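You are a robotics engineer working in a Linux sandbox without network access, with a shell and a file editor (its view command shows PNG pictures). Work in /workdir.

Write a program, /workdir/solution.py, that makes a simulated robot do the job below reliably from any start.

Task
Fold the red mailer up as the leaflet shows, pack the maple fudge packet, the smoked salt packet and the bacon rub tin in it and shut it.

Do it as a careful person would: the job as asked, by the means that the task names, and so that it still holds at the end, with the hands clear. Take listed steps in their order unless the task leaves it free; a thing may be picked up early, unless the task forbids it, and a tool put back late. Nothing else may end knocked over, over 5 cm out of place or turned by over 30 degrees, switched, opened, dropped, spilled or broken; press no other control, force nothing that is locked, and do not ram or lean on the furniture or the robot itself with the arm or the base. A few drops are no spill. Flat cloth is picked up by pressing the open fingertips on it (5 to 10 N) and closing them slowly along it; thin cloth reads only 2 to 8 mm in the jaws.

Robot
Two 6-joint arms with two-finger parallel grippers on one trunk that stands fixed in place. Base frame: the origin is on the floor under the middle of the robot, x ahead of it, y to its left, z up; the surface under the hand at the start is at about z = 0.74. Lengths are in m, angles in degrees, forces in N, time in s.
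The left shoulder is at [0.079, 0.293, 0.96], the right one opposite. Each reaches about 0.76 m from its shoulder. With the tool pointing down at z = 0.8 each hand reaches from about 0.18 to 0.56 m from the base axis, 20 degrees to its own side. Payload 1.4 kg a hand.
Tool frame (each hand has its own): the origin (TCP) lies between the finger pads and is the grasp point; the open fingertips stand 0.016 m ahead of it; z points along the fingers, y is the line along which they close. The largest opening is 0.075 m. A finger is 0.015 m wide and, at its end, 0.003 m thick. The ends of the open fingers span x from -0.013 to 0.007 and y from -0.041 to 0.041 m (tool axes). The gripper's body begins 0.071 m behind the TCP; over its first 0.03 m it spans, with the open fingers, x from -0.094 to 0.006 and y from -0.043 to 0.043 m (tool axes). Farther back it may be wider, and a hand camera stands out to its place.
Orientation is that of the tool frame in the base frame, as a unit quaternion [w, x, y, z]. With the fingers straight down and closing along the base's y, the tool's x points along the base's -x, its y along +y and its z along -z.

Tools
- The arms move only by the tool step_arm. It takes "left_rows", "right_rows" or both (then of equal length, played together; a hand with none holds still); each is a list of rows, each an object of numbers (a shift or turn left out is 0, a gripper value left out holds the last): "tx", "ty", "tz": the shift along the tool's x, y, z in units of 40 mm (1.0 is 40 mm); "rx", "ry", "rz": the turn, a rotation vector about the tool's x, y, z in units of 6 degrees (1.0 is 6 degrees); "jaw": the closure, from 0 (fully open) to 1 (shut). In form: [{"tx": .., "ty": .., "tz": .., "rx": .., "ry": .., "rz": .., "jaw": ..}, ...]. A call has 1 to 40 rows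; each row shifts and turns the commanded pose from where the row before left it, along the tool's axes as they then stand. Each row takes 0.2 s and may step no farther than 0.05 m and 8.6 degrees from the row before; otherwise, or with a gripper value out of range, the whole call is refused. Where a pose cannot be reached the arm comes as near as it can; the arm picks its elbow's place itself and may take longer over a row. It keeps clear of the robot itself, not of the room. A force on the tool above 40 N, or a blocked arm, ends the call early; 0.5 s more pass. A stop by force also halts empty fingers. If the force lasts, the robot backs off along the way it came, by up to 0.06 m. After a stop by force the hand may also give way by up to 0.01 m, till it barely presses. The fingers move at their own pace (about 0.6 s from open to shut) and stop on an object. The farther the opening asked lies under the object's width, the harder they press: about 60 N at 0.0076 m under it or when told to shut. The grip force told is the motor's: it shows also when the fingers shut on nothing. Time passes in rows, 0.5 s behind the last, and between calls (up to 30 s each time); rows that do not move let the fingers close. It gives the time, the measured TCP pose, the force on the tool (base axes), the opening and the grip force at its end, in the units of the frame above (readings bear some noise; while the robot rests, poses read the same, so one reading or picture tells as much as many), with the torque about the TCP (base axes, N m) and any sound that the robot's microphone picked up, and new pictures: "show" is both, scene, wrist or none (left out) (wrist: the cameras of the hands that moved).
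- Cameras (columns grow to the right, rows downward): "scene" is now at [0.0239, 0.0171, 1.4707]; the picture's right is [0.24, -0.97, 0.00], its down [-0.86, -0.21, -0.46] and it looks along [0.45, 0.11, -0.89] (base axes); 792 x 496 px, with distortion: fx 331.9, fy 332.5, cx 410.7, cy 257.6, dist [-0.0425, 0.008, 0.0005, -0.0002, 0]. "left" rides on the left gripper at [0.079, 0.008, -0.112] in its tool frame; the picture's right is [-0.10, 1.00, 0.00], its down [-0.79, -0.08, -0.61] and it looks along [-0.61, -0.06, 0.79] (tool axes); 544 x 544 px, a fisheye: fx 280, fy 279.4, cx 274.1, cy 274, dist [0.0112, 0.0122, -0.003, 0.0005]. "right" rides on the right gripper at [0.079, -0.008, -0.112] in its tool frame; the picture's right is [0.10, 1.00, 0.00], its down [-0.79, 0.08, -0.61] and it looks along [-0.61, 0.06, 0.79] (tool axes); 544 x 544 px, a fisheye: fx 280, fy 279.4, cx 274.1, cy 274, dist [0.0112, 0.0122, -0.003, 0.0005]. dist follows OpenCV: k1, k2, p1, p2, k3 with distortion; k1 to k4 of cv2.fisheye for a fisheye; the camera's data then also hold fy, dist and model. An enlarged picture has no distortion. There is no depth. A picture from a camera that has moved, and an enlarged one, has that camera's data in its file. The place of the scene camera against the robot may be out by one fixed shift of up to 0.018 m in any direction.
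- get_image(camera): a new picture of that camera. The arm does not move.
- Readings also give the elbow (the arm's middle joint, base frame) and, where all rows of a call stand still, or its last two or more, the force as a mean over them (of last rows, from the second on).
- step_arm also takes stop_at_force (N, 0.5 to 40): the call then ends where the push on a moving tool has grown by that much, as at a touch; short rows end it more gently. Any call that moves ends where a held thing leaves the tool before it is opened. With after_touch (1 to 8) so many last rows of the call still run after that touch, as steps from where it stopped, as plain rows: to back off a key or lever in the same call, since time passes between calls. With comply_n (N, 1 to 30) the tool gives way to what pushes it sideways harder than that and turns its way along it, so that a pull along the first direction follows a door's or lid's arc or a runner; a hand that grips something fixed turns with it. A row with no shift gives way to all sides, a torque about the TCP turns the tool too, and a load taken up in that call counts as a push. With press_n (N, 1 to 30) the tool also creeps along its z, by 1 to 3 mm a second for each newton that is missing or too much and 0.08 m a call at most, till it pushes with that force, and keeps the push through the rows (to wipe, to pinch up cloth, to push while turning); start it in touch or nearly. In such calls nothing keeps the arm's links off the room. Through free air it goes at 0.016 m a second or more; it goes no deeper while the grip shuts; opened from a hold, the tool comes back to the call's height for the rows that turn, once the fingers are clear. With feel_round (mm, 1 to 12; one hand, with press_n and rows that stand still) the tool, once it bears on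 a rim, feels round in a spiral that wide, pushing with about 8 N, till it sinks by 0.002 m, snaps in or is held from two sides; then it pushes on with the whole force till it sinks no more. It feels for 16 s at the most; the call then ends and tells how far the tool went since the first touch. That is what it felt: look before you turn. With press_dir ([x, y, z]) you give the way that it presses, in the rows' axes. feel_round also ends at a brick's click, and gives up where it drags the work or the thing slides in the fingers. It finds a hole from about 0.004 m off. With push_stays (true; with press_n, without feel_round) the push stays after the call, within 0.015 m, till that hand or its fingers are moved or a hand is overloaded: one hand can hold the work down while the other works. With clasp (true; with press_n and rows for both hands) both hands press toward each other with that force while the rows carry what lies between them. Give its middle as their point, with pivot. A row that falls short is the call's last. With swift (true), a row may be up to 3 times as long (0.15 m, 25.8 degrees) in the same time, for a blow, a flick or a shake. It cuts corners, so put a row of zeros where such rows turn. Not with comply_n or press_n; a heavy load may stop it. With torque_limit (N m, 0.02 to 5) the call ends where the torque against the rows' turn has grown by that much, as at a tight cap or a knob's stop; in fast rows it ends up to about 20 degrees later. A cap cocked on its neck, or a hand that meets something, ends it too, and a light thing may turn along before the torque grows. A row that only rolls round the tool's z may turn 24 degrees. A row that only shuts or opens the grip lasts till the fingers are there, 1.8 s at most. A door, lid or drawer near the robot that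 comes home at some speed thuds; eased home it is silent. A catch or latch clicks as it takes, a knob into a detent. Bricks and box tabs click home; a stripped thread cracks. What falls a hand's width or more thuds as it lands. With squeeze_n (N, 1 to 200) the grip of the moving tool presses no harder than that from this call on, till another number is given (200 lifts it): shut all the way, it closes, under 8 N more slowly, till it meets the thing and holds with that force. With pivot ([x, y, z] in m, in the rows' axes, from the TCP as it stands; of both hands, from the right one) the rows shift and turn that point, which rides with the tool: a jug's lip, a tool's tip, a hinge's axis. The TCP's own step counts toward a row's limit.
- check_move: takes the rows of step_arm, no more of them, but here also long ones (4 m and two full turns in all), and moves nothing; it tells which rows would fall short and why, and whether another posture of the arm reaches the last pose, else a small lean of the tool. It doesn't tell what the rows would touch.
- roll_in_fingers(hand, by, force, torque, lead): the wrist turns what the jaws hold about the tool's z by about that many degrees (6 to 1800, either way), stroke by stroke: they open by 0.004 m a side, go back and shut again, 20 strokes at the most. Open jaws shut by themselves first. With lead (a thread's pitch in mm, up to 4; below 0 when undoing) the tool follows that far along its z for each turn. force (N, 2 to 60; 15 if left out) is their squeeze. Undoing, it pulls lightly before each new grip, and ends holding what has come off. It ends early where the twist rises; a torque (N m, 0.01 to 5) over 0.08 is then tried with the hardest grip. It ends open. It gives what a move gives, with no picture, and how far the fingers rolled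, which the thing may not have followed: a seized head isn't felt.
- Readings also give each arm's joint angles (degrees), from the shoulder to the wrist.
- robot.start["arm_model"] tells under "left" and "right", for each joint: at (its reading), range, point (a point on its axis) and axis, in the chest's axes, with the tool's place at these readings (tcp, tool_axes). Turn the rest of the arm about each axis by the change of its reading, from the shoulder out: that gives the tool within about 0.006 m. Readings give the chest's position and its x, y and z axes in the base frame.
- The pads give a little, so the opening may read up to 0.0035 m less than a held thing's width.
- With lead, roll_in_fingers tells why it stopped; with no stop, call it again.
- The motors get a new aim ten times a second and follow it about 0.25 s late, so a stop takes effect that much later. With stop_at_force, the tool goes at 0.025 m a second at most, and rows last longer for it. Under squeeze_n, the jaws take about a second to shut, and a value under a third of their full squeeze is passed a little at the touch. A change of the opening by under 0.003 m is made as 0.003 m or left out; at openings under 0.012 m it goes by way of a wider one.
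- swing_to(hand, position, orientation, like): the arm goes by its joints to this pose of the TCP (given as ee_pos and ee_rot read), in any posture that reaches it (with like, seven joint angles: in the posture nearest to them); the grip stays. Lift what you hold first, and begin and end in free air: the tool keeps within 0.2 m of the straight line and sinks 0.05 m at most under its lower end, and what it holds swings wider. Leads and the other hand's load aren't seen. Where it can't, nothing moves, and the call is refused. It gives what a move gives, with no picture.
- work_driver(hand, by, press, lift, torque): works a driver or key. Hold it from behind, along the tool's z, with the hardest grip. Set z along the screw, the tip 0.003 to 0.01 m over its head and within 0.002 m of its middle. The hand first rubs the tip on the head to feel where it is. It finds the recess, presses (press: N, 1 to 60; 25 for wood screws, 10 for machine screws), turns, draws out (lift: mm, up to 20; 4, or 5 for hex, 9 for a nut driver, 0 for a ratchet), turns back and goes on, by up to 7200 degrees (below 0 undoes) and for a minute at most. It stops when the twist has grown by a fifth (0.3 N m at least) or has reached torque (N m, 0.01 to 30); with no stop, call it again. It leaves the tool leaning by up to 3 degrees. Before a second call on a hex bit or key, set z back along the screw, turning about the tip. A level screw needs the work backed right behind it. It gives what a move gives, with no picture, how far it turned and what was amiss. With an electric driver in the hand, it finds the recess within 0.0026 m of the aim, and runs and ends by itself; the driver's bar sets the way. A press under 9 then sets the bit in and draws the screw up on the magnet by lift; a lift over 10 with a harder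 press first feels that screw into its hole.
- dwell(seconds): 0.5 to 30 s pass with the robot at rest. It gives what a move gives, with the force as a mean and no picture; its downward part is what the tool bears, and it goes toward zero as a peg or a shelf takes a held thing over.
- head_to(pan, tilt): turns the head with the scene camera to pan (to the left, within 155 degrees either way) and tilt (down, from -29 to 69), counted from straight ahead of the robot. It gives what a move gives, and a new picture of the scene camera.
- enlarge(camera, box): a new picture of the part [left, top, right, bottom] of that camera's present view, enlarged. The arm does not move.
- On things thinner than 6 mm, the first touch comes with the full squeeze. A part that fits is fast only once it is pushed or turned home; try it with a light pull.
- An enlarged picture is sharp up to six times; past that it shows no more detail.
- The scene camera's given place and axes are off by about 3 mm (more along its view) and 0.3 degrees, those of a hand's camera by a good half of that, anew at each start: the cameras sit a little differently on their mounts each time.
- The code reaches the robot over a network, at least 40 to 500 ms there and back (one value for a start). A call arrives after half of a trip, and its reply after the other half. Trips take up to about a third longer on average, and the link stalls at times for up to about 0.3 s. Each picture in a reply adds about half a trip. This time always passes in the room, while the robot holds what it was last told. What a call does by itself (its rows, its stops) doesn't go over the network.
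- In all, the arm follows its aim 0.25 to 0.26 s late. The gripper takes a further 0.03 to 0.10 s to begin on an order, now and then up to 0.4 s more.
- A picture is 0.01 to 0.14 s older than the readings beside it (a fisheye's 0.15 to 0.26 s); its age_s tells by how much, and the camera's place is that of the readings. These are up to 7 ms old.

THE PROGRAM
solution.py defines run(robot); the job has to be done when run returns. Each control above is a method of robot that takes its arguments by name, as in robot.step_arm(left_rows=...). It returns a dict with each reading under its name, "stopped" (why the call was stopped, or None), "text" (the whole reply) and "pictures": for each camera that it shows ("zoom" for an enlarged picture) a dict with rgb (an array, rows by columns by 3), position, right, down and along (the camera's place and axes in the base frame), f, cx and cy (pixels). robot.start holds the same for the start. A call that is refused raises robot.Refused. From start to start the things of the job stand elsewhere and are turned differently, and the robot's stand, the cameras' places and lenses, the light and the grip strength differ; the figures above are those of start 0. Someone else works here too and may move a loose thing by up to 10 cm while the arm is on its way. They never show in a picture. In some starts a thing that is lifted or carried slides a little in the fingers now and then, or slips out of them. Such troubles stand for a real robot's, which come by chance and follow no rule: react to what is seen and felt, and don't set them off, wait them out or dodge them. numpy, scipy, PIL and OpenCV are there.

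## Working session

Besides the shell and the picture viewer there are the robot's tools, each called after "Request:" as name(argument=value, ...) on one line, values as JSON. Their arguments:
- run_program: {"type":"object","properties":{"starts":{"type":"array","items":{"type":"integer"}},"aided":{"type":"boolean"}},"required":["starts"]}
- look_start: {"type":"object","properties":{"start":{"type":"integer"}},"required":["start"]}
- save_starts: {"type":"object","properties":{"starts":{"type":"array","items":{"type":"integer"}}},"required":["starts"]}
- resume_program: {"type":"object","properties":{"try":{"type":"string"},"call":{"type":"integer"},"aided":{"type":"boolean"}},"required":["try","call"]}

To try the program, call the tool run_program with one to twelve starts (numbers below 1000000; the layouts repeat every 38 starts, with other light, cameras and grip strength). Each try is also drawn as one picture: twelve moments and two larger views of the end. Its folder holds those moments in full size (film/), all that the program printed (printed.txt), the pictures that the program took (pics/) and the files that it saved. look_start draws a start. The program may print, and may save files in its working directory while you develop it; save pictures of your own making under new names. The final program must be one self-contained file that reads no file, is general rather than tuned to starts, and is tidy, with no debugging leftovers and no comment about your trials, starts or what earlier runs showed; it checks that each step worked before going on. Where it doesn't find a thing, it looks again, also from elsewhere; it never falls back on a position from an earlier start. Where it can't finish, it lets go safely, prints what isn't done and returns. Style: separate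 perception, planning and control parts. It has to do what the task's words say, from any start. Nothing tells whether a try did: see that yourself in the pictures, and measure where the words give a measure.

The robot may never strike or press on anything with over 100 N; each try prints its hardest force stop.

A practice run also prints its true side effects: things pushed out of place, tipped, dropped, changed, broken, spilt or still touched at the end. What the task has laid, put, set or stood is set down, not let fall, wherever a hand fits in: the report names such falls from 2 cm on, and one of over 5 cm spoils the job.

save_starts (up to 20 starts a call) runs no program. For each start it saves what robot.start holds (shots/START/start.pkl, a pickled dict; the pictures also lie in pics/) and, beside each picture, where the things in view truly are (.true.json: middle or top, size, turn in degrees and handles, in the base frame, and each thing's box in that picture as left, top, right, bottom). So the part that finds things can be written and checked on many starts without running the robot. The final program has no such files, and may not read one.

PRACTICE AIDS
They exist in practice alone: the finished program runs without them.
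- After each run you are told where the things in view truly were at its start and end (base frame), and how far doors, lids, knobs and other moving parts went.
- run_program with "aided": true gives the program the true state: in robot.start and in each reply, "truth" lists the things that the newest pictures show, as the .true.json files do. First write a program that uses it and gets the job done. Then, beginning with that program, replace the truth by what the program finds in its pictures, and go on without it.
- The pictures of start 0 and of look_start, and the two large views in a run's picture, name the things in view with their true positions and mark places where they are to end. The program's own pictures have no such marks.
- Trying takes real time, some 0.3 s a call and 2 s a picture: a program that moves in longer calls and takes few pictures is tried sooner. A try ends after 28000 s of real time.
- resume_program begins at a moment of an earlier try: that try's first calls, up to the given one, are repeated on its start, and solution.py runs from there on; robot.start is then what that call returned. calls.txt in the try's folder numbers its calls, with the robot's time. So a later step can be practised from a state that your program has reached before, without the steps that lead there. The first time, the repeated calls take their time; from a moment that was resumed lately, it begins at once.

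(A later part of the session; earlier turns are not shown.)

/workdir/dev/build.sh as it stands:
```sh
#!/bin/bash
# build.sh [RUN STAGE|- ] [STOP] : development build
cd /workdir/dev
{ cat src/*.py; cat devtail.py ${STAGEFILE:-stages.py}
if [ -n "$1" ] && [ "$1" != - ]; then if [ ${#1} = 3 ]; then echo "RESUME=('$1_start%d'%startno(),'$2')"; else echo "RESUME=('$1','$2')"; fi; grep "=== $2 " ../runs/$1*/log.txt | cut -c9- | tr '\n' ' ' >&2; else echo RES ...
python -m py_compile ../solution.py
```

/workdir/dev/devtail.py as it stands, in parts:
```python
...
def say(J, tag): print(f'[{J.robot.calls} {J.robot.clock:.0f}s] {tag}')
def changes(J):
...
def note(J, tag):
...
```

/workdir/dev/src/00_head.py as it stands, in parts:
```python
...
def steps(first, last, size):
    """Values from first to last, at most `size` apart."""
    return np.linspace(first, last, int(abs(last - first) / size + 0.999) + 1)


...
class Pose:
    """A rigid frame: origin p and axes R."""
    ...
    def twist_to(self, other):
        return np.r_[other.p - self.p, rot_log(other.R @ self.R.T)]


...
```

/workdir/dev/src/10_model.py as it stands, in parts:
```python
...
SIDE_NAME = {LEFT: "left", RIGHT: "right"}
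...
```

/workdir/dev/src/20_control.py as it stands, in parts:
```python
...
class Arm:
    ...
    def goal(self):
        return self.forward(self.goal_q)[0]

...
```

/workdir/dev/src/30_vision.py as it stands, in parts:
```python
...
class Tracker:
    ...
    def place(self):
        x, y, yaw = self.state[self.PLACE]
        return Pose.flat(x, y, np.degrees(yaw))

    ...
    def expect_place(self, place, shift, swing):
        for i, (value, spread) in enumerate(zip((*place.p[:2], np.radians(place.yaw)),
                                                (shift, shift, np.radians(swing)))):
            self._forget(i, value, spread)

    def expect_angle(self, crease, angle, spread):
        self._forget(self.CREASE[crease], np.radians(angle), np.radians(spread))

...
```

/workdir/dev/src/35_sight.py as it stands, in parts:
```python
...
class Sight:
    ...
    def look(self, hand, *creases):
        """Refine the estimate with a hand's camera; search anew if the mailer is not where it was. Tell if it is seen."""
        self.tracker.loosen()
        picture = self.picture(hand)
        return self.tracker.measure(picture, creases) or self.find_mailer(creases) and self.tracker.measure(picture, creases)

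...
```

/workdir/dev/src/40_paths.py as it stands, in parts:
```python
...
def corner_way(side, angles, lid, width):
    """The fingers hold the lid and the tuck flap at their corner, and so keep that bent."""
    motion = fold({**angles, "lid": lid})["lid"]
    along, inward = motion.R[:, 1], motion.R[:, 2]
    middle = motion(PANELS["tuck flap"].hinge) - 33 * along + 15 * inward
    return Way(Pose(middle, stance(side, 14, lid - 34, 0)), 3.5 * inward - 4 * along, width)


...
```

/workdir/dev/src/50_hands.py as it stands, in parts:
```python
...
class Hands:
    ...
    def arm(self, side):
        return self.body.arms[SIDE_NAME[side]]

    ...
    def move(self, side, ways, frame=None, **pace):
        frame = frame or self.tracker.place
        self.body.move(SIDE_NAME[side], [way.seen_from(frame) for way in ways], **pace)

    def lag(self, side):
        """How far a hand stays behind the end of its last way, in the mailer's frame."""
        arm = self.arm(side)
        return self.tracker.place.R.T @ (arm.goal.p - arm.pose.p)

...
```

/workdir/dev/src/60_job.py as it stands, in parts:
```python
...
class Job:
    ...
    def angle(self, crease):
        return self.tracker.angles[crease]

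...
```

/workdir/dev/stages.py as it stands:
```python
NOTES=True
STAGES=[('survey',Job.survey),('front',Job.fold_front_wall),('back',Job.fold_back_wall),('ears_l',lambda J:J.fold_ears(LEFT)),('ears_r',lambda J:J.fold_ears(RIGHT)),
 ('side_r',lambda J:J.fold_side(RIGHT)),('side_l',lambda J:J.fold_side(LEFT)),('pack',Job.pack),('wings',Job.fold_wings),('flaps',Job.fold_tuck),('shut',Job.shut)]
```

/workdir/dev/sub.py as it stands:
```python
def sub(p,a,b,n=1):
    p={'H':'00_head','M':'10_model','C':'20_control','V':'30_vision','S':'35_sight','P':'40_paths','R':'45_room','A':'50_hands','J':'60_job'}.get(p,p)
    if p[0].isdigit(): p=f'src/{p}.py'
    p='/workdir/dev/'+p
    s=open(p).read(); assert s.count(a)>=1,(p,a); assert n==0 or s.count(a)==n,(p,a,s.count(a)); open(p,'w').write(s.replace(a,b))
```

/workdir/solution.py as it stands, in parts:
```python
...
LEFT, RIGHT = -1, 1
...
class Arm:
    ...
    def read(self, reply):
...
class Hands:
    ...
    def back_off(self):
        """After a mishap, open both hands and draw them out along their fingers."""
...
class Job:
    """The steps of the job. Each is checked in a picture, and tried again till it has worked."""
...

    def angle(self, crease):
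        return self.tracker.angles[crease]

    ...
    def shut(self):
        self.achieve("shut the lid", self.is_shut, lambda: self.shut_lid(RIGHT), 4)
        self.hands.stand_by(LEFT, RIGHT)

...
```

```bash
cd /workdir/dev; grep -h "TRUE \[" ../runs/064*/log.txt | sed 's/.*\]   //' | sort | cut -c1-100; sed -n 119,246p src/40_paths.py
```

```text
bacon rub tin at [ 49. -11.] 85 TRUE [ 49. -11.] 125 z12 tilt 0
bacon rub tin at [ 52. -11.] 92 TRUE [ 53. -12.] -143 z12 tilt 0
bacon rub tin at [ 52. -11.] 96 TRUE [ 52. -12.] -95 z12 tilt 0
bacon rub tin at [48. -7.] 89 TRUE [48. -9.] 79 z12 tilt 0
bacon rub tin at [49. -2.] 91 TRUE [49. -3.] -152 z12 tilt 0
bacon rub tin at [49. -5.] 94 TRUE [49. -6.] -151 z12 tilt 0
bacon rub tin at [51. -2.] 91 TRUE [52. -3.] -149 z12 tilt 0
bacon rub tin at [51. -6.] 90 TRUE [51. -7.] 28 z12 tilt 0
bacon rub tin at [51. -9.] 90 TRUE [ 51. -10.] 27 z12 tilt 0
bacon rub tin at [52. -9.] 95 TRUE [ 51. -11.] 7 z12 tilt 0
bacon rub tin at [55. -4.] 93 TRUE [55. -5.] -22 z12 tilt 0
maple fudge packet at [-51.   6.] 91 TRUE [-50.   1.] 90 z12 tilt 0
maple fudge packet at [-52.   3.] 90 TRUE [-52.   2.] -91 z12 tilt 0
maple fudge packet at [-53.   4.] 88 TRUE [-53.   3.] 88 z12 tilt 0
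maple fudge packet at [-54.   2.] -90 TRUE [-52.   1.] 90 z12 tilt 0
maple fudge packet at [-55.   4.] 91 TRUE [-56.   2.] 90 z12 tilt 0
maple fudge packet at [-55.   6.] -91 TRUE [-55.  -3.] -92 z12 tilt 0
maple fudge packet at [-55.   7.] -91 TRUE [-54.   1.] 88 z12 tilt 0
maple fudge packet at [-56.   1.] 90 TRUE [-56.  -1.] -90 z12 tilt 0
maple fudge packet at [-56.   2.] 91 TRUE [-55.   0.] -90 z12 tilt 0
maple fudge packet at [-56.   3.] -90 TRUE [-54.   0.] -90 z12 tilt 0
maple fudge packet at [-57.   4.] -90 TRUE [-56.   2.] 90 z12 tilt 0
smoked salt packet at [-11.  -1.] 90 TRUE [-11.  -2.] -89 z12 tilt 0
smoked salt packet at [-3.  1.] 90 TRUE [-4.  1.] -90 z12 tilt 0
smoked salt packet at [-3.  4.] -92 TRUE [-3.  3.] -92 z12 tilt 0
smoked salt packet at [-3. -2.] 91 TRUE [-2. -2.] 91 z12 tilt 0
smoked salt packet at [-6.  1.] -89 TRUE [-6.  0.] 90 z12 tilt 0
smoked salt packet at [-6.  2.] -90 TRUE [-4.  2.] -90 z12 tilt 0
smoked salt packet at [-7.  5.] -88 TRUE [-5.  4.] 91 z12 tilt 0
smoked salt packet at [-7. -0.] -89 TRUE [-7. -1.] 91 z12 tilt 0
smoked salt packet at [-8.  4.] 89 TRUE [-8.  3.] -92 z12 tilt 0
smoked salt packet at [-8.  4.] 91 TRUE [-7.  3.] 91 z12 tilt 0
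smoked salt packet at [-9.  1.] 93 TRUE [-9. -0.] 90 z12 tilt 0

# Where the items go in the mailer, in the order of packing.
SLOTS = {FUDGE: vec(-54, 4, CARD), TIN: vec(51, -5, CARD), SALT: vec(-4, 2, CARD)}


def headings(item):
    return range(0, 360, 30 if item.round else 180)


def packing_grasps(item):
    """Grasps that lean enough to pass between the front wall and the upright lid."""
    return [Grasp(side, heading, 26, SLOTS[item][1] + 7) for side in (LEFT, RIGHT) for heading in headings(item)]


def packing_place(item, grasp, spot):
    """How an item is let down on a spot: beside a wall it leans a little, so that the fingers clear that."""
    tilt = -13 * spot[0] / 54
    return Pose(spot + item.width / 2 * abs(sin(tilt)) * Z, turn(Y, tilt) @ turn(Z, -90 - grasp.heading))


# How a hand stands while it swings an ear. The lid's wing hangs over a back ear, so that this
# takes two strokes: one from behind the wing and one from in front of it.
EAR_STANCES = {
    "front": {30: (30, 0, 0), 90: (30, 9, 0), 130: (30, 9, 0), 160: (30, 4, 0)},
    "back, flat": {0: (56, 0, -90)},
    "back": {40: (42, 30, 30), 70: (42, 22, 22), 125: (38, 25, 15), 160: (35, 30, 20)},
}


def ear_way(side, wall, stances, angles, angle):
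    """The shut fingers swing an ear inward. A back ear is pushed low down, to spare its wall."""
    name, y = part(side, f"{wall} ear"), -92 if wall == "front" else np.interp(angle, [100, 140], [75, 69])
    return push(name, {**angles, name: angle}, (side * 135, y), stance(side, *between(stances, angle)), effort=0.65)


def outer_wall_way(side, angle):
    """The shut fingers lift a side's three panels by their far end."""
    x, *lean = between({10: (216, 52, 0), 45: (205, 52, 10), 90: (195, 35, 20)}, angle)
    crease = part(side, "outer wall")
    return push(part(side, "inner wall"), {crease: angle}, (side * x, -8), stance(side, *lean, -90), crease=crease)


def roll_way(side, outer, roll, effort=1.0):
    """One finger of the open hand rolls the inner wall over, while the other backs the outer wall."""
    inward, width, reach = between({0: (30, 40, 32), 60: (28, 60, 37), 90: (22, 68, 42), 115: (18, 58, 45),
                                    140: (12, 46, 48), 165: (5, 30, 54), 180: (2, 22, 55)}, roll)
    R = stance(side, inward, 27, -90)
    angles = {part(side, "outer wall"): outer, part(side, "wall top"): roll / 2, part(side, "inner wall"): roll / 2}
    way = push(part(side, "inner wall"), angles, (side * (168 + reach), -8), R, finger=one_finger(R, -side * X, width), effort=effort)
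    backing = np.clip((roll - 90) / 30, 0, 1) * way.force[0] * X
    return Way(way.pose, way.force - backing, width)


def righting_way(side, outer, effort, reach=132):
    """The outer finger of the open hand rights a side that has sprung open; the other passes over it."""
    R, name = stance(side, 18 + 0.9 * (90 - outer), 27, -90), part(side, "outer wall")
    way = push(name, {name: outer}, (side * reach, -8), R, finger=one_finger(R, side * X, OPEN), effort=effort)
    return Way(way.pose, way.force, OPEN)


def squeezing_way(side, width, height=25.0, down=0.0, twist=0.0):
    """The fingers lie on the two faces of a rolled wall."""
    return Way(standing_on(vec(side * 95, -4, height), stance(side, 0, 27 + twist, -90)), -down * Z, width)


def seating_way(side, y, down):
    """The ends of the shut fingers lie across the top of a rolled wall."""
    return Way(standing_on(vec(side * 93, y, 68), stance(side, 0, 15, 0)), -down * Z, 0)


def wall_top_way(side):
    """The shut fingers stand on the top of a rolled wall."""
    R = stance(side, 38, 8, -90)
    heights = SHUT_FINGERS @ R[2]
    corner = SHUT_FINGERS[heights < heights.min() + 0.3].mean(0)
    return Way(Pose(vec(side * 95, -2, 66) - R @ corner, R), -18 * Z, 0)


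def wing_way(side, angles, angle):
    """The shut fingers swing a wing of the upright lid inward."""
    name = part(side, "lid wing")
    lean = between({0: (55, 5, -35), 75: (48, 12, -10), 120: (38, 24, 5), 160: (32, 38, 0)}, angle)
    angles = {**angles, name: angle, "lid": angles["lid"] + 5 * cos(angle)}
    return push(name, angles, (side * 120, 161), stance(side, *lean), effort=np.interp(angle, [90, 140], [1, 0.55]))


def lid_pinch(side, name, angles, width=None, back=0.0):
    """The fingers lie on the two faces of the lid or the tuck flap, coming slantwise from one side."""
    x, y, lean = {"lid": (62, 185, 55), "tuck flap": (60, 252, 64)}[name]
    along, across = -vec(side * sin(lean), cos(lean), 0), -side * Z
    flat = Pose(vec(side * x, y, CARD / 2) - back * along, np.stack([cross(across, along), across, along], 1))
    return Way(fold(angles)[name] @ flat, width=width)


def bending_way(side, name, angles, effort):
    """That pinch bends the panel's crease forward or backward, while a force spares the crease below it."""
    pose, panel = lid_pinch(side, name, angles).pose, PANELS[name]
    force = 1.1 * effort * panel.torque / norm(panel.hinge - PANELS[panel.parent].hinge) * Y
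    crease = fold(angles)[name](panel.hinge) + pose.p[0] * X
    return Way(pose, force, None, effort * panel.torque * X + cross(crease - pose.p, force))


def tucking_way(side, at_rest, lid, tuck, reach):
    """One finger of the open hand bends the tuck flap in and draws the lid forward; the other passes behind that."""
    bent, spot, width = {"lid": lid, "tuck flap": tuck}, PANELS["tuck flap"].hinge + reach * Y, 62
    R = stance(side, *between({10: (28, 3), 20: (24, 4), 32: (20, 6), 40: (16, 7)}, lid), 0)
    way = push("tuck flap", {**at_rest, **bent}, spot[:2], R, finger=one_finger(R, -Y, width))
    motions = fold({**at_rest, **bent})
    levers = [motions["tuck flap"](spot) - motions[name](PANELS[name].hinge) for name in bent]
    torques = [PANELS[name].torque * np.clip((angle - at_rest[name]) / max(0.85 * at_rest[name], 20), -1, 1)
               for name, angle in bent.items()]
    force = np.linalg.solve([[-lever[2], lever[1]] for lever in levers], torques)
    return Way(way.pose, vec(0, 0.7, 0.6) * vec(0, *force), width)


def corner_way(side, angles, lid, width):
    """The fingers hold the lid and the tuck flap at their corner, and so keep that bent."""
    motion = fold({**angles, "lid": lid})["lid"]
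    along, inward = motion.R[:, 1], motion.R[:, 2]
    middle = motion(PANELS["tuck flap"].hinge) - 33 * along + 15 * inward
    return Way(Pose(middle, stance(side, 14, lid - 34, 0)), 3.5 * inward - 4 * along, width)


def lid_way(side, angles, lid, effort=1.0):
    """The far finger of the open hand presses the lid down."""
    R = stance(side, 12, 16, 0)
    way = push("lid", {**angles, "lid": lid}, (0, 189), R, finger=one_finger(R, Y, 68), effort=effort)
    return Way(way.pose, way.force, 68)
```

```bash
cd /workdir/dev; cat > e1.py <<'E'
from sub import sub
sub('J','''hands, side, first, roll = self.hands, grip.side, self.angle("front wall"), 28''','''hands, side, first, roll = self.hands, grip.side, max(self.angle("front wall"), 0), 28''')
sub('J','''rest=4, squeeze_n=18)
''','''rest=4, squeeze_n=18)
            self.say(f"   bitten {hands.arm(side).width - span:.1f} lag {hands.lag(side)}")  #dev
''')
sub('J','''            if climb:
''','''            self.note(f"rolled {hands.arm(side).width - span:.1f} {np.degrees(self.tracker.place.R.T @ hands.arm(side).goal.twist_to(hands.arm(side).pose)[3:])}")  #dev
            if climb:
''')
sub('J','''        self.tracker.expect_angle("front wall", float(np.interp(first, [0, 10, 21], [10, 25, 62])), 9)
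''','''        self.tracker.expect_angle("front wall", float(np.interp(first, [0, 10, 21], [10, 25, 62])), 9)
        self.tracker.expect_place(self.tracker.place @ Pose((12 if climb else 4) * Y), 14, 3)
''')
sub('J','''            self.sight.look(SIDE_NAME[side], "front wall")
            self.say(f"bite {self.angle('front wall'):.1f} {changes(self)}")  #dev
            if (self.angle("front wall") > 45 or norm''','''            seen = self.sight.look(SIDE_NAME[side], "front wall")
            self.say(f"bite {self.angle('front wall'):.1f} {changes(self)}")  #dev
            if (not seen or self.angle("front wall") > 45 or norm''')
sub('J','stages = [(lid, tuck, 46)]','stages = [(lid, tuck, 44)]')
sub('J','''        hands.move(side, [corner_way(side, angles, lid, width) for lid in steps(39, 55, 4)], step=8, rest=2)  #dev
        self.note("carried")  #dev
        hands.move(side, [corner_way(side, angles, lid, width) for lid in steps(55, 68, 4)], step=8, rest=2)
''','''        hands.move(side, [corner_way(side, angles, lid, width) for lid in steps(39, 69, 4)], step=8, rest=2)
''')
sub('J','''        for k in range(1, len(ways) - 8, 8):  #dev
            hands.move(side, ways[k:k + 8], step=8, rest=2); self.note("tucking")  #dev
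        ways = ways[-8:]  #dev
''','')
E
python e1.py; sed -n 1,154p src/00_head.py; cat src/45_room.py
```

```text
"""Folds the red mailer, packs the two packets and the tin in it and shuts it.

Lengths are in millimetres, angles in degrees and forces in newtons. The world frame is the
robot's base frame, lifted to the table top. The mailer's frame lies under the middle of its
bottom, with x to the right, y toward the lid and z up. A hand's frame is the tool frame, moved
to the ends of the fingers.
"""
import contextlib
import itertools
import re

import cv2
import numpy as np
from scipy.spatial import cKDTree
from scipy.spatial.transform import Rotation

HANDS = ("left", "right")
TABLE_HEIGHT = 740.0
X, Y, Z = np.eye(3)


class Failure(Exception):
    """The job cannot be finished."""


class Setback(Failure):
    """A step went wrong and may be tried again."""


# ==========================================================================================
# Geometry
# ==========================================================================================

def vec(*values):
    return np.array(values, float)


def norm(v):
    return float(np.linalg.norm(v))


def unit(v):
    return np.asarray(v, float) / norm(v)


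def sin(degrees):
    return np.sin(np.radians(degrees))


def cos(degrees):
    return np.cos(np.radians(degrees))


def tan(degrees):
    return np.tan(np.radians(degrees))


def wrap(degrees):
    return (degrees + 180.0) % 360.0 - 180.0


def bearing(v):
    return float(np.degrees(np.arctan2(v[1], v[0])))


def steps(first, last, size):
    """Values from first to last, at most `size` apart."""
    return np.linspace(first, last, int(abs(last - first) / size + 0.999) + 1)


def between(keys, at):
    """Interpolates in a table that maps numbers to tuples."""
    return [float(np.interp(at, list(keys), column)) for column in zip(*keys.values())]


def cross(a, b):
    return a[..., [1, 2, 0]] * b[..., [2, 0, 1]] - a[..., [2, 0, 1]] * b[..., [1, 2, 0]]


def skew(v):
    return np.array([[0.0, -v[2], v[1]], [v[2], 0.0, -v[0]], [-v[1], v[0], 0.0]])


def rot_exp(w):
    """Rotation matrix of a rotation vector in radians."""
    angle = float(np.sqrt(w[0] * w[0] + w[1] * w[1] + w[2] * w[2]))
    if angle < 1e-12:
        return np.eye(3)
    k = skew(np.asarray(w) / angle)
    return np.eye(3) + np.sin(angle) * k + (1 - np.cos(angle)) * (k @ k)


def rot_log(R):
    """Rotation vector in radians of a rotation matrix."""
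    v = np.array([R[2, 1] - R[1, 2], R[0, 2] - R[2, 0], R[1, 0] - R[0, 1]]) / 2
    sine, cosine = norm(v), (np.trace(R) - 1) / 2
    if cosine < -0.99:
        return Rotation.from_matrix(R).as_rotvec()
    return v if sine < 1e-9 else v * np.arctan2(sine, cosine) / sine


def turn(axis, degrees):
    return rot_exp(unit(axis) * np.radians(degrees))


def world_point(metres):
    """A point given in the robot's base frame, in the world frame."""
    return np.asarray(metres, float) * 1000 - TABLE_HEIGHT * Z


class Pose:
    """A rigid frame: origin p and axes R."""

    def __init__(self, p=(0, 0, 0), R=None):
        self.p = np.asarray(p, float)
        self.R = np.eye(3) if R is None else R

    @staticmethod
    def flat(x, y, yaw):
        return Pose((x, y, 0), turn(Z, yaw))

    @staticmethod
    def hinged(point, axis, degrees):
        """The motion that turns about an axis through a point."""
        R = turn(axis, degrees)
        return Pose(point - R @ point, R)

    @property
    def yaw(self):
        return bearing(self.R[:, 0])

    def __matmul__(self, other):
        return Pose(self.p + self.R @ other.p, self.R @ other.R)

    def __call__(self, points):
        return np.asarray(points, float) @ self.R.T + self.p

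    def inverse(self):
        return Pose(-self.R.T @ self.p, self.R.T)

    def shifted(self, shift):
        return Pose(self.p + shift, self.R)

    def nudged(self, twist):
        """Shifted by twist[:3] and turned about its own origin by twist[3:] (radians)."""
        return Pose(self.p + twist[:3], rot_exp(twist[3:]) @ self.R)

    def twist_to(self, other):
        return np.r_[other.p - self.p, rot_log(other.R @ self.R.T)]


WORLD = Pose()




# ==========================================================================================
# Planning: grips, places and journeys in the room
# ==========================================================================================

BLANK = np.vstack([points for points, _, _ in EDGE_SAMPLES.values()])
BLANK_MIDDLE = Pose(60 * Y)
FRONT_CORNERS = np.array([(-148, -60, 0), (148, -60, 0)])


def rectangle(left, right, near, far):
    return np.array([(left, near, 0), (right, near, 0), (right, far, 0), (left, far, 0)], float)


def panel_cloud(outline, spacing=12.0):
    """Points all over a panel."""
    points = np.array(list(itertools.product(*(steps(low, high, spacing) for low, high in
                                               zip(outline.min(0) + 1e-3, outline.max(0) - 1e-3)))))
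    return points[inside_outline(points, outline)]


PANEL_CLOUDS = {name: panel_cloud(panel.outline) for name, panel in PANELS.items()}

# The table space that the mailer and the hands need while it lies flat, and once its walls stand.
FLAT_ZONE = [convex(BLANK), rectangle(0, 215, 130, 240)]
BOX_ZONE = [rectangle(-285, 285, -70, 110), rectangle(-150, 150, -125, 0)]


def easiest(arms, options, ways_of):
    """The option whose ways lie farthest from the limits of the arm on its side, and that ease."""
    best, most = None, -np.inf
    for option in options:
        ease = arms[SIDE_NAME[option.side]].ease(ways_of(option), most)
        if ease > most:
            best, most = option, ease
    return best, most


def biting_grip(arms, place, grips):
    """The easiest of these grips for raising the front wall of a blank at this place, and its ease."""
    def ways_of(grip):
        ways = [grip.pinch(118, 6, 0, 35), grip.bite(0, OPEN, 21, 7, width=OPEN), grip.bite(0, OPEN, 21, width=OPEN),
                grip.bite(28, 66, 21, 2, 5.5, 66), grip.pinch(90, 0, OPEN, 90)]
        return [way.seen_from(place) for way in ways]

    return easiest(arms, grips, ways_of)


def working_place(table, yaw, zone):
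    """The place in front of the robot where the table bears the mailer and leaves the zone free."""
    borne = np.vstack([rectangle(-80, 80, -40, 40), rectangle(-215, 215, -8, 10)])
    rim = np.vstack([np.linspace(polygon, np.roll(polygon, 1, 0), 12).reshape(-1, 3) for polygon in zone])

    def cost(place):
        lack = max(20 - table.room(place(rim)).min(), 0) + np.maximum(12 - table.support(place(borne)), 0).mean()
        return 10 * lack + abs(place.p[0] - 400) + 2 * abs(place.p[1])

    return min((Pose.flat(x, y, yaw) for x in range(310, 431, 5) for y in range(-60, 61, 20)), key=cost)


def route(table, first, last):
    """Places of the mailer from one to another, on a way that gives room to what stands on the table."""
    twist = (first @ BLANK_MIDDLE).twist_to(last @ BLANK_MIDDLE)
    shares = np.linspace(0, 1, int(max(norm(twist[:3]) / 30, np.degrees(norm(twist[3:])) / 9)) + 2)

    def room(place):
        return min(table.room(place(BLANK)).min(), place(FRONT_CORNERS)[:, 0].min() - Arm.STAND_CORNER[0])

    def places(bow):
        return [(first @ BLANK_MIDDLE).nudged(twist * share).shifted(bow * min(1, 4 * share, 4 - 4 * share))
                @ BLANK_MIDDLE.inverse() for share in shares]

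    def cost(bow):
        lack = max(max(wanted - room(place), 50 - table.support(place(BLANK_MIDDLE.p)), 0) for place in places(bow))
        return 20 * lack + norm(bow)

    wanted = min(20, room(first) + 8, room(last) + 8)
    return places(min((vec(x, y, 0) for x in range(-100, 61, 20) for y in (-60, 0, 60)), key=cost))


def farthest_carry(arms, places, favourite):
    """The grip on the front wall that takes the mailer farthest along these places, and those it gets to."""
    for count in range(len(places), 1, -1):
        def ways_of(grip):
            return [grip.pinch(90, width=2).seen_from(place) for place in places[:count]] + [
                grip.pinch(90, width=OPEN, height=90).seen_from(place) for place in (places[0], places[count - 1])]

        for grips in ([favourite], front_grips()):
            grip, ease = easiest(arms, grips, ways_of)
            if ease > (2 if count > 2 else -3):
                return grip, places[:count]
    raise Setback("no hand reaches the front wall")


def swept(tracker, places):
    """The polygons that the mailer covers at these places."""
    return [panel(PANELS[name].outline) for place in places for name, panel in tracker.panel_places(place=place).items()]


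class Room:
    """What the arms have to keep clear of, as it is seen now."""

    MARGIN, THINGS_HEIGHT = 25.0, 300.0

    def __init__(self, sight, arms, held=None):
        self.arms, self.held = arms, held
        clouds = [place(PANEL_CLOUDS[name]) for name, place in sight.tracker.panel_places().items()]
        clouds += [place(item.outline + Item.HEIGHT * Z) for item, place in sight.items.items() if item is not held]
        foot = BENCH.points[cv2.morphologyEx(sight.table.things, cv2.MORPH_GRADIENT, disc(1)) > 0][::8]
        clouds += [foot + height * Z for height in steps(0, self.THINGS_HEIGHT, 25)]
        self.points = cKDTree(np.vstack(clouds))

    def clearance(self, arm, q, width):
        """How far an arm in this posture is from everything else."""
        centres, radii = arm.spheres(q, width)
        if self.held:
            centres = np.vstack([centres, arm.forward(q)[0](np.outer([-22, 0, 22], X) - 8 * Z)])
            radii = np.r_[radii, 22, 22, 22]
        other_centres, other_radii = next(other for other in self.arms.values() if other is not arm).spheres()
        other = (np.linalg.norm(centres[:, None] - other_centres, axis=2) - other_radii).min(1)
        return float((np.minimum.reduce([self.points.query(centres)[0], centres[:, 2], other]) - radii).min())

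    def journey(self, arm, way):
        """Ways through free air that end in this one: straight there if that is clear, else around."""
        width = max(arm.width, way.width or 0)
        first, last = arm.goal_q, arm.solve(way.pose)[0]
        ends = [self.clearance(arm, q, width) for q in (first, last)]

        def lack(stops):
            legs = list(zip([first] + stops, stops + [last]))
            path = np.vstack([np.linspace(a, b, int(np.degrees(np.abs(b - a).max()) / 3) + 2) for a, b in legs])
            gone = np.degrees([np.abs(path - q).max(1) for q in (first, last)])
            wanted = np.minimum(self.MARGIN, (np.array(ends)[:, None] - 2 + 0.5 * gone).min(0))
            return max(needed - self.clearance(arm, q, width) for q, needed in zip(path, wanted))

        def aside(pose, shift):
            return arm.solve(pose.shifted(shift))[0]

        outward, best = np.sign(arm.chain.points[0][1]) * Y, (lack([]), [])
        for size, direction in itertools.product((50, 100, 160), (Z, unit(Z - X), unit(Z + outward), outward, -X)):
            if best[0] <= 0:
                break
            leave, arrive = aside(arm.goal, size * direction), aside(way.pose, size * direction)
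            for stops in ([arrive], [leave], [leave, arrive]):
                best = min(best, (lack(stops), stops), key=lambda option: max(option[0], 0))
        if best[1] or best[0] > 0: print('   journey', arm.name, len(best[1]), round(best[0]), np.round(ends))  #dev
        return [Way(arm.forward(q)[0]) for q in best[1]] + [way]

    def grasp_ease(self, grasp, place, least=0.0):
        """How easily a hand takes an item at a place in this grasp, or sets it down there."""
        arm, ways = self.arms[SIDE_NAME[grasp.side]], [grasp.way(height, 66).seen_from(place) for height in (0, 55)]
        ease = arm.ease(ways, least)
        if ease < least:
            return ease
        for way in ways:
            centres, radii = arm.spheres(arm.solve(way.pose)[0], way.width)
            ease = min(ease, 2 * (self.points.query(centres)[0] - radii).min() + 16)
        return ease


def parking_spots(sight, item, zone, side):
    """Points of the table outside the zone where an item may be left, the best ones for a hand first."""
    spots = BENCH.points[::3, ::3].reshape(-1, 3)
    gaps = [BENCH.distances(BENCH.mask(zone))[BENCH.cells(spots)] - item.length / 2 - 28,
            sight.table.support(spots) - 42, sight.table.room(spots) - 120]
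    gaps += [np.linalg.norm(spots - place.p, axis=1) - 100 for other, place in sight.items.items() if other is not item]
    lack = np.maximum(-np.min(gaps, 0), 0)
    order = np.argsort(8 * lack + np.linalg.norm(spots - vec(430, -side * 350, 0), axis=1))
    return spots[order[lack[order] < lack.min() + 10]]


def parking(room, sight, item, zone):
    """A grasp for an item and a place outside the zone from where it can be packed later, if there is one."""
    here = sight.items[item]
    grasps = [Grasp(side, heading, lean) for side in (LEFT, RIGHT) for heading in headings(item)
              for lean in (20, 0, -20, 35, 44)]
    eases = {grasp: room.grasp_ease(grasp, here) for grasp in grasps}
    grasps.sort(key=lambda grasp: -min(eases[grasp], 12))
    for least, side in itertools.product((8, 1), (LEFT, RIGHT) if here.p[1] > 0 else (RIGHT, LEFT)):
        own = [grasp for grasp in grasps if grasp.side == side and eases[grasp] >= least][:4]
        for spot, grasp, heading in itertools.product(parking_spots(sight, item, zone, side)[:120:6], own,
                                                      (180, 155, 205, 130, 230, 90, 270)):
            place = Pose.flat(*spot[:2], heading - grasp.heading)
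            if room.grasp_ease(grasp, place, least) >= least and any(
                    room.grasp_ease(later, place, least) >= least for later in packing_grasps(item)):
                return grasp, place
    return None
```

```bash
cd /workdir/dev; grep -l "went out of the fingers\|not in the fingers\|has been moved\|not where it was" ../runs/0[456]*/log.txt; cat > tail.py <<'E'


def run(robot):
    job = Job(robot)
    steps_left = job.steps()
    try:
        while steps_left:
            job.take(*steps_left[0][1:])
            steps_left.pop(0)
    except (Failure, robot.Refused) as trouble:
        with contextlib.suppress(Failure, robot.Refused):
            job.hands.back_off()
        print(f"Stopped: {trouble}. Not done: {'; '.join(step[0] for step in steps_left)}.")
    else:
        print("The mailer is folded, packed and shut.")
E
cat > e2.py <<'E'
from sub import sub
sub('J','''    def angle(self, crease):
''','''    def steps(self):
        """The steps in the leaflet's order, each as its name, its method and that method's arguments."""
        return [("find the mailer", self.survey),
                ("raise the front wall", self.fold_front_wall),
                ("raise the back wall", self.fold_back_wall),
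                ("turn the left ears in", self.fold_ears, LEFT),
                ("turn the right ears in", self.fold_ears, RIGHT),
                ("roll the right side over", self.fold_side, RIGHT),
                ("roll the left side over", self.fold_side, LEFT),
                ("pack the packets and the tin", self.pack),
                ("turn the lid's wings in", self.fold_wings),
                ("bend the tuck flap", self.fold_tuck),
                ("shut the lid", self.shut)]

    def take(self, step, *arguments):
        """Take a step. If it is upset between its own tries, begin it once more."""
        try:
            step(*arguments)
        except Setback:
            self.hands.back_off()
            step(*arguments)

    def angle(self, crease):
''')
E
python e2.py
cat > final.sh <<'E'
#!/bin/bash
# final.sh : the finished program
cd /workdir/dev
cat src/*.py tail.py | grep -v '#dev$' | python3 -c "
import sys,re
print(re.sub(r'\n{4,}','\n\n\n',sys.stdin.read()).rstrip())" > ../solution.py
python -m py_compile ../solution.py; python -m pyflakes ../solution.py 2>&1 | head -20; wc -l ../solution.py
E
chmod +x final.sh; ./final.sh; grep -n "dev\b" ../solution.py; python - <<'E'
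import re
s=open('/workdir/solution.py').read()
for n in re.findall(r'^\s*(?:def|class) (\w+)',s,re.M)+re.findall(r'^\s*([A-Z_]{3,}) =',s,re.M):
    if len(re.findall(r'\b'+n+r'\b',s))<2: print('unused',n)
print(max(len(l) for l in s.split('\n')), sum(len(l)>120 for l in s.split('\n')))
E
cat mock.py | head -60
```

```text
../runs/052_start9/log.txt
python3.13: No module named pyflakes
2467 ../solution.py
unused __matmul__
unused __call__
134 20
"""kinematic dry run: the world does what the program expects.  python mock.py layouts..."""
import sys,glob,pickle,json,time,traceback
for _f in sorted(glob.glob('/workdir/dev/src/*.py')): exec(compile(open(_f).read(),_f,'exec'))
np.set_printoptions(precision=0,suppress=True,linewidth=200)
def truth_of(n):
    o={}
    for f in glob.glob(f'/workdir/shots/{n}/pics/*.true.json'):
        j=json.load(open(f))
        for t in (j if isinstance(j,list) else j['things']): o[t['name']]=t
    return o
VERB=len(sys.argv)==2
def where(): return '>'.join(f.name for f in traceback.extract_stack() if f.name not in('achieve','__init__') and (hasattr(Job,f.name) or hasattr(Hands,f.name)))[-50:]
class Mock:
    def __init__(s,n): s.start=pickle.load(open(f'/workdir/shots/{n}/start.pkl','rb'));s.T=truth_of(n);s.n=int(n);s.clock=0;s.calls=0;s.held={};s.low=(99,'')
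    def reply(s):
        r=dict(stopped=None,text='');w=where();s.calls+=1
        for h,a in J.body.arms.items():
            p=a.chain.forward(a.goal_q)[0]@Pose(-16*Z);x,y,z,ww=Rotation.from_matrix(p.R).as_quat()
            r[f'{h}_ee_pos']=(p.p+740*Z)/1000;r[f'{h}_ee_rot']=[ww,x,y,z];q=np.zeros(7);q[Chain.JOINTS]=np.degrees(a.goal_q);r[f'{h}_joint angles']=q
            wd=max(a.width_sent,2.2)
            for i,pl in J.sight.items.items():
                if a.width_sent<1 and 'pick_up' in w and norm(pl.p-a.goal.p)<25: s.held[h]=i
            if a.width_sent>1: s.held.pop(h,None)
            if h in s.held: wd=s.held[h].width-1.5
            r[f'{h}_width']=wd/1000;r[f'{h}_contact_force']=[0,0,0]
            if a.load[2]<-9 and 'seat_tabs' in w: r['text']='heard click click'
            if 'squeeze_wall' in w and a.width_sent<1: r[f'{h}_width']=.0085
        return r
    def step_arm(s,**k):
        s.clock+=.2*max(len(k.get('left_rows',[])),len(k.get('right_rows',[])))+.8;return s.reply()
    def dwell(s,seconds): s.clock+=seconds;return s.reply()
    def head_to(s,**k): pass
def say(J,t):
    if VERB or t.startswith(('park','carried','bite grip','drag')): print(f'[{J.robot.calls} {J.robot.clock:.0f}s]',t)
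Job.say=say;Job.item_note=lambda J,t:None;Job.note=lambda J,t:None
_solve=Arm.solve;MISSED={}
def solve(s,pose,q=None):
    q,m=_solve(s,pose,q)
    if m>3 and sys._getframe(1).f_code.co_name.startswith('rows') and m>MISSED.get(where(),0)+10: MISSED[where()]=m;print('   MISS',s.name,round(m),pose.p.round(),np.degrees(q).round(),where())
    return q,m
Arm.solve=solve
def find_mailer(s,creases=(),anywhere=False):
    m=J.robot.T['red mailer'];s.overview=Picture('scene',J.robot.start['pictures']['scene']);tr=s.tracker
    tr.expect_place(Pose.flat(m['centre'][0]*1000,m['centre'][1]*1000,m['yaw']),5,2)
    a={h:Arm(h,J.robot.start) for h in HANDS};t=Tracker(a);t.restore(tr.snapshot());t.fit(s.overview)
    s.table=Table(s.overview,t.spheres(),mailer_mask(BENCH,s.overview.pose.p,t.panel_places()))
    fs=[f for f in sorted(glob.glob('/workdir/runs/05[3-9]*/c_survey.pkl')+glob.glob('/workdir/runs/0[6-9]*/c_survey.pkl')) if int(f.split('start')[1].split('/')[0])%38==J.robot.n]
    if fs: vars(s.table).update(pickle.load(open(fs[-1],'rb'))['table'])
    else: print('   (no survey)')
    for i in ITEMS:
        m=J.robot.T.get(i.name)
        s.items[i]=Pose.flat(m['centre'][0]*1000,m['centre'][1]*1000,m['yaw']) if m else Pose.flat(450,-400+130*ITEMS.index(i)*0+800*(i is FUDGE),0)
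    return True
Sight.find_mailer=find_mailer;Sight.map_table=lambda s:None
for f in('picture','look','measure','close_up'): setattr(Sight,f,lambda s,*a,**k:True)
Sight.find_item=Sight.check_item=lambda s,*a,**k:True
_drag=Hands.drag
def drag(s,item,shift):
    say(J,f'drag {item and item.name} by {shift}');_drag(s,item,shift)
    if item: s.sight.items[item]=s.sight.items[item].shifted(shift)
```

```bash
cd /workdir/dev; timeout 200 python mock.py 35 36 2>&1 | tail -20; ./build.sh - -; tail -3 ../solution.py
```

```text
end 285 calls 876s cpu 8
#### 36
   (no survey)
[2 7s] park smoked salt packet [508. 180.   0.] -87 -> [320. 400.   0.] 130
   journey left 1 -4 [29. 29.]
[11 34s] bite grip 1 -70 ease 18
[39 116s] carried 1 32 2 to [400.   0.   0.] -112
   journey right 1 -3 [170.  42.]
[77 267s] carried 1 50 4 to [400.   0.   0.] -90
   journey left 1 -9 [170.  45.]
   journey left 2 -2 [21. 19.]
   journey left 1 -6 [ 42. 170.]
   journey right 2 -2 [21. 20.]
   journey right 1 -5 [ 42. 170.]
   journey left 2 -2 [21. 17.]
   journey left 1 -2 [ 43. 170.]
   journey left 1 -1 [170.  12.]
   journey left 1 -2 [ 26. 170.]
   hold_down [ 0. -0.  0.]
end 269 calls 839s cpu 6
 ('side_r',lambda J:J.fold_side(RIGHT)),('side_l',lambda J:J.fold_side(LEFT)),('pack',Job.pack),('wings',Job.fold_wings),('flaps',Job.fold_tuck),('shut',Job.shut)]
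RESUME=None
STOP=''
```

Request:
run_program(starts=[529,530,531,497,509,510,512,516,520,524,507,515], aided=true)

```text
start 529: the program ran to its end; ended at 937 s after 480 calls; force stops 0; side effects: none; picture: runs/068_start529/film.png
truly, at the start (base frame, m): red mailer middle [0.419, -0.194, 0.741], turned -1.0 degrees; maple fudge packet middle [0.411, 0.318, 0.749], turned 11.0 degrees; red mailer inside top [0.419, -0.19, 0.743], turned -1.0 degrees; smoked salt packet middle [0.363, 0.155, 0.749], turned -20.0 degrees; bacon rub tin middle [0.334, -0.456, 0.749], turned 98.0 degrees; red mailer left front ear middle [0.297, -0.279, 0.741], turned to -0.0 degrees (shut 90.0, open 0.0); red mailer left outer wall middle [0.289, -0.192, 0.741], turned to -0.0 degrees (shut 90.0, open 0.0); red mailer left wall top middle [0.254, -0.192, 0.741], turned to -0.0 degrees (shut 90.0, open 0.0); red mailer left inner wall middle [0.22, -0.191, 0.741], turned to -0.0 degrees (shut 90.0, open 0.0); red mailer front wall middle [0.417, -0.282, 0.741], turned to 0.0 degrees (shut 90.0, open 0.0); red mailer left back ear middle [0.3, -0.106, 0.741], turned to 0.0 degrees (shut 90.0, open 0.0); copper coil middle [0.329, 0.569, 0.757], turned -90.0 degrees; coil rest middle [0.329, 0.569, 0.747], turned -90.0 degrees; red mailer back wall middle [0.42, -0.106, 0.741], turned to -0.0 degrees (shut 90.0, open 0.0); red mailer left lid wing middle [0.311, -0.018, 0.741], turned to 0.0 degrees (shut 90.0, open 0.0); red mailer right front ear middle [0.537, -0.283, 0.741], turned to -0.0 degrees (shut 90.0, open 0.0)
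truly, at the end (base frame, m): copper coil middle [0.329, 0.569, 0.757], turned -90.0 degrees; coil rest middle [0.329, 0.569, 0.747], turned -90.0 degrees; large drip ring middle [0.329, -0.674, 0.746], turned -90.0 degrees; red mailer right wall top middle [0.396, -0.106, 0.805], turned to 87.0 degrees (shut 90.0, open 0.0); coil carrier middle [0.514, 0.569, 0.752], turned -78.0 degrees; red mailer right outer wall middle [0.396, -0.109, 0.773], turned to 89.6 degrees (shut 90.0, open 0.0); red mailer right inner wall middle [0.396, -0.102, 0.774], turned to 92.4 degrees (shut 90.0, open 0.0); red mailer left wall top middle [0.41, 0.084, 0.805], turned to 89.7 degrees (shut 90.0, open 0.0); red mailer right lid wing middle [0.398, -0.096, 0.779], turned to 96.0 degrees (shut 90.0, open 0.0); red mailer left front ear middle [0.378, 0.086, 0.772], turned to 89.5 degrees (shut 90.0, open 0.0); red mailer left outer wall middle [0.41, 0.087, 0.773], turned to 89.6 degrees (shut 90.0, open 0.0); red mailer left inner wall middle [0.41, 0.08, 0.774], turned to 89.6 degrees (shut 90.0, open 0.0); red mailer left lid wing middle [0.41, 0.072, 0.779], turned to 98.7 degrees (shut 90.0, open 0.0); pan support middle [0.509, -0.681, 0.767], turned -90.0 degrees; red mailer lid middle [0.404, -0.011, 0.802], turned to 91.5 degrees (shut 90.0, open 0.0); red mailer front wall middle [0.346, -0.007, 0.773], turned to 89.4 degrees (shut 90.0, open 0.0)
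truly, parts that move: red mailer left front ear turns from 90 (shut) to 0 (open) degrees: -0 at the start, -17 to 160.4 on the way, 89.5 at the end; red mailer left outer wall turns from 90 (shut) to 0 (open) degrees: -0 at the start, -0.2 to 90.4 on the way, 89.6 at the end; red mailer left wall top turns from 90 (shut) to 0 (open) degrees: -0 at the start, -0.5 to 98.1 on the way, 89.7 at the end; red mailer left inner wall turns from 90 (shut) to 0 (open) degrees: -0 at the start, -0.1 to 101.8 on the way, 89.6 at the end; red mailer front wall turns from 90 (shut) to 0 (open) degrees: 0 at the start, 0 to 144 on the way, 89.4 at the end; red mailer left back ear turns from 90 (shut) to 0 (open) degrees: 0 at the start, -29.3 to 161.2 on the way, 90 at the end; red mailer back wall turns from 90 (shut) to 0 (open) degrees: -0 at the start, -0.4 to 148.7 on the way, 90.9 at the end; red mailer left lid wing turns from 90 (shut) to 0 (open) degrees: 0 at the start, -0.3 to 169.6 on the way, 98.7 at the end

start 530: the program ran to its end; ended at 868 s after 433 calls; force stops 0; side effects: none; picture: runs/068_start530/film.png
truly, at the start (base frame, m): red mailer middle [0.348, 0.005, 0.741], turned -111.0 degrees; maple fudge packet middle [0.404, 0.346, 0.749], turned 92.0 degrees; red mailer inside top [0.351, 0.003, 0.743], turned -111.0 degrees; smoked salt packet middle [0.508, 0.18, 0.749], turned -87.0 degrees; bacon rub tin middle [0.641, -0.259, 0.749], turned 8.0 degrees; red mailer right outer wall middle [0.301, -0.117, 0.741], turned to -0.0 degrees (shut 90.0, open 0.0); red mailer right wall top middle [0.288, -0.149, 0.741], turned to 0.0 degrees (shut 90.0, open 0.0); red mailer right back ear middle [0.385, -0.138, 0.741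], turned to 0.0 degrees (shut 90.0, open 0.0); red mailer right front ear middle [0.224, -0.076, 0.741], turned to -0.0 degrees (shut 90.0, open 0.0); red mailer right inner wall middle [0.276, -0.181, 0.741], turned to 0.0 degrees (shut 90.0, open 0.0); red mailer back wall middle [0.43, -0.027, 0.741], turned to -0.0 degrees (shut 90.0, open 0.0); red mailer front wall middle [0.266, 0.036, 0.741], turned to 0.0 degrees (shut 90.0, open 0.0); red mailer left front ear middle [0.31, 0.148, 0.741], turned to -0.0 degrees (shut 90.0, open 0.0); red mailer right lid wing middle [0.471, -0.161, 0.741], turned to 0.0 degrees (shut 90.0, open 0.0); red mailer lid middle [0.51, -0.058, 0.741], turned to -0.0 degrees (shut 90.0, open 0.0); red mailer left outer wall middle [0.395, 0.126, 0.741], turned to -0.0 degrees (shut 90.0, open 0.0)
truly, at the end (base frame, m): copper coil middle [0.329, 0.569, 0.757], turned -90.0 degrees; coil rest middle [0.329, 0.569, 0.747], turned -90.0 degrees; large drip ring middle [0.329, -0.674, 0.746], turned -90.0 degrees; red mailer right wall top middle [0.383, -0.104, 0.805], turned to 88.4 degrees (shut 90.0, open 0.0); coil carrier middle [0.514, 0.569, 0.752], turned -78.0 degrees; red mailer left wall top middle [0.398, 0.086, 0.805], turned to 89.2 degrees (shut 90.0, open 0.0); red mailer left front ear middle [0.366, 0.088, 0.772], turned to 89.7 degrees (shut 90.0, open 0.0); red mailer right front ear middle [0.352, -0.101, 0.772], turned to 89.5 degrees (shut 90.0, open 0.0); red mailer right outer wall middle [0.383, -0.107, 0.773], turned to 89.6 degrees (shut 90.0, open 0.0); red mailer left outer wall middle [0.398, 0.089, 0.773], turned to 89.6 degrees (shut 90.0, open 0.0); red mailer right inner wall middle [0.384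, -0.1, 0.774], turned to 90.9 degrees (shut 90.0, open 0.0); red mailer right lid wing middle [0.385, -0.094, 0.779], turned to 94.6 degrees (shut 90.0, open 0.0); red mailer left inner wall middle [0.398, 0.082, 0.774], turned to 90.1 degrees (shut 90.0, open 0.0); red mailer left lid wing middle [0.399, 0.076, 0.779], turned to 94.7 degrees (shut 90.0, open 0.0); pan support middle [0.509, -0.681, 0.767], turned -90.0 degrees; red mailer lid middle [0.391, -0.009, 0.802], turned to 91.4 degrees (shut 90.0, open 0.0)
truly, parts that move: red mailer right outer wall turns from 90 (shut) to 0 (open) degrees: -0 at the start, -0 to 90 on the way, 89.6 at the end; red mailer right wall top turns from 90 (shut) to 0 (open) degrees: 0 at the start, -0.1 to 91 on the way, 88.4 at the end; red mailer right back ear turns from 90 (shut) to 0 (open) degrees: 0 at the start, -34 to 167.1 on the way, 89.5 at the end; red mailer right front ear turns from 90 (shut) to 0 (open) degrees: -0 at the start, -18.8 to 159 on the way, 89.5 at the end; red mailer right inner wall turns from 90 (shut) to 0 (open) degrees: 0 at the start, 0 to 109.3 on the way, 90.9 at the end; red mailer back wall turns from 90 (shut) to 0 (open) degrees: -0 at the start, -0.1 to 149.8 on the way, 90.9 at the end; red mailer front wall turns from 90 (shut) to 0 (open) degrees: 0 at the start, 0 to 144.8 on the way, 89.4 at the end; red mailer left front ear turns from 90 (shut) to 0 (open) degrees: -0 at the start, -18.8 to 164.4 on the way, 89.7 at the end

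start 531: the program ran to its end; ended at 1030 s after 476 calls; force stops 0; side effects: none; picture: runs/068_start531/film.png
truly, at the start (base frame, m): red mailer middle [0.403, 0.134, 0.741], turned -114.0 degrees; maple fudge packet middle [0.622, 0.246, 0.749], turned 94.0 degrees; red mailer inside top [0.407, 0.132, 0.743], turned -114.0 degrees; smoked salt packet middle [0.339, 0.459, 0.749], turned 170.0 degrees; bacon rub tin middle [0.376, -0.125, 0.749], turned -42.0 degrees; red mailer right front ear middle [0.276, 0.058, 0.741], turned to -0.0 degrees (shut 90.0, open 0.0); red mailer right wall top middle [0.337, -0.018, 0.741], turned to 0.0 degrees (shut 90.0, open 0.0); red mailer right inner wall middle [0.324, -0.049, 0.741], turned to 0.0 degrees (shut 90.0, open 0.0); red mailer right outer wall middle [0.351, 0.014, 0.741], turned to -0.0 degrees (shut 90.0, open 0.0); red mailer left front ear middle [0.372, 0.278, 0.741], turned to -0.0 degrees (shut 90.0, open 0.0); red mailer right back ear middle [0.435, -0.011, 0.741], turned to 0.0 degrees (shut 90.0, open 0.0); red mailer front wall middle [0.323, 0.169, 0.741], turned to 0.0 degrees (shut 90.0, open 0.0); red mailer left outer wall middle [0.455, 0.253, 0.741], turned to -0.0 degrees (shut 90.0, open 0.0); red mailer left wall top middle [0.469, 0.285, 0.741], turned to 0.0 degrees (shut 90.0, open 0.0); red mailer left inner wall middle [0.483, 0.316, 0.741], turned to 0.0 degrees (shut 90.0, open 0.0); red mailer back wall middle [0.484, 0.098, 0.741], turned to -0.0 degrees (shut 90.0, open 0.0)
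truly, at the end (base frame, m): large drip ring middle [0.329, -0.574, 0.746], turned -90.0 degrees; copper coil middle [0.329, 0.669, 0.757], turned -90.0 degrees; coil rest middle [0.329, 0.669, 0.747], turned -90.0 degrees; pan support middle [0.509, -0.581, 0.767], turned -90.0 degrees; red mailer left wall top middle [0.383, 0.103, 0.804], turned to 92.4 degrees (shut 90.0, open 0.0); red mailer right wall top middle [0.393, -0.087, 0.805], turned to 86.3 degrees (shut 90.0, open 0.0); red mailer left front ear middle [0.351, 0.101, 0.772], turned to 89.8 degrees (shut 90.0, open 0.0); red mailer right front ear middle [0.361, -0.088, 0.772], turned to 89.5 degrees (shut 90.0, open 0.0); red mailer left outer wall middle [0.382, 0.107, 0.773], turned to 89.6 degrees (shut 90.0, open 0.0); red mailer right outer wall middle [0.393, -0.09, 0.773], turned to 89.6 degrees (shut 90.0, open 0.0); red mailer left inner wall middle [0.383, 0.1, 0.773], turned to 86.9 degrees (shut 90.0, open 0.0); red mailer right inner wall middle [0.393, -0.083, 0.774], turned to 93.1 degrees (shut 90.0, open 0.0); red mailer left lid wing middle [0.384, 0.092, 0.779], turned to 98.9 degrees (shut 90.0, open 0.0); red mailer right lid wing middle [0.394, -0.075, 0.779], turned to 99.4 degrees (shut 90.0, open 0.0); chrome bezel middle [0.369, -0.724, 0.744], turned -90.0 degrees; coil carrier middle [0.514, 0.669, 0.752], turned -78.0 degrees
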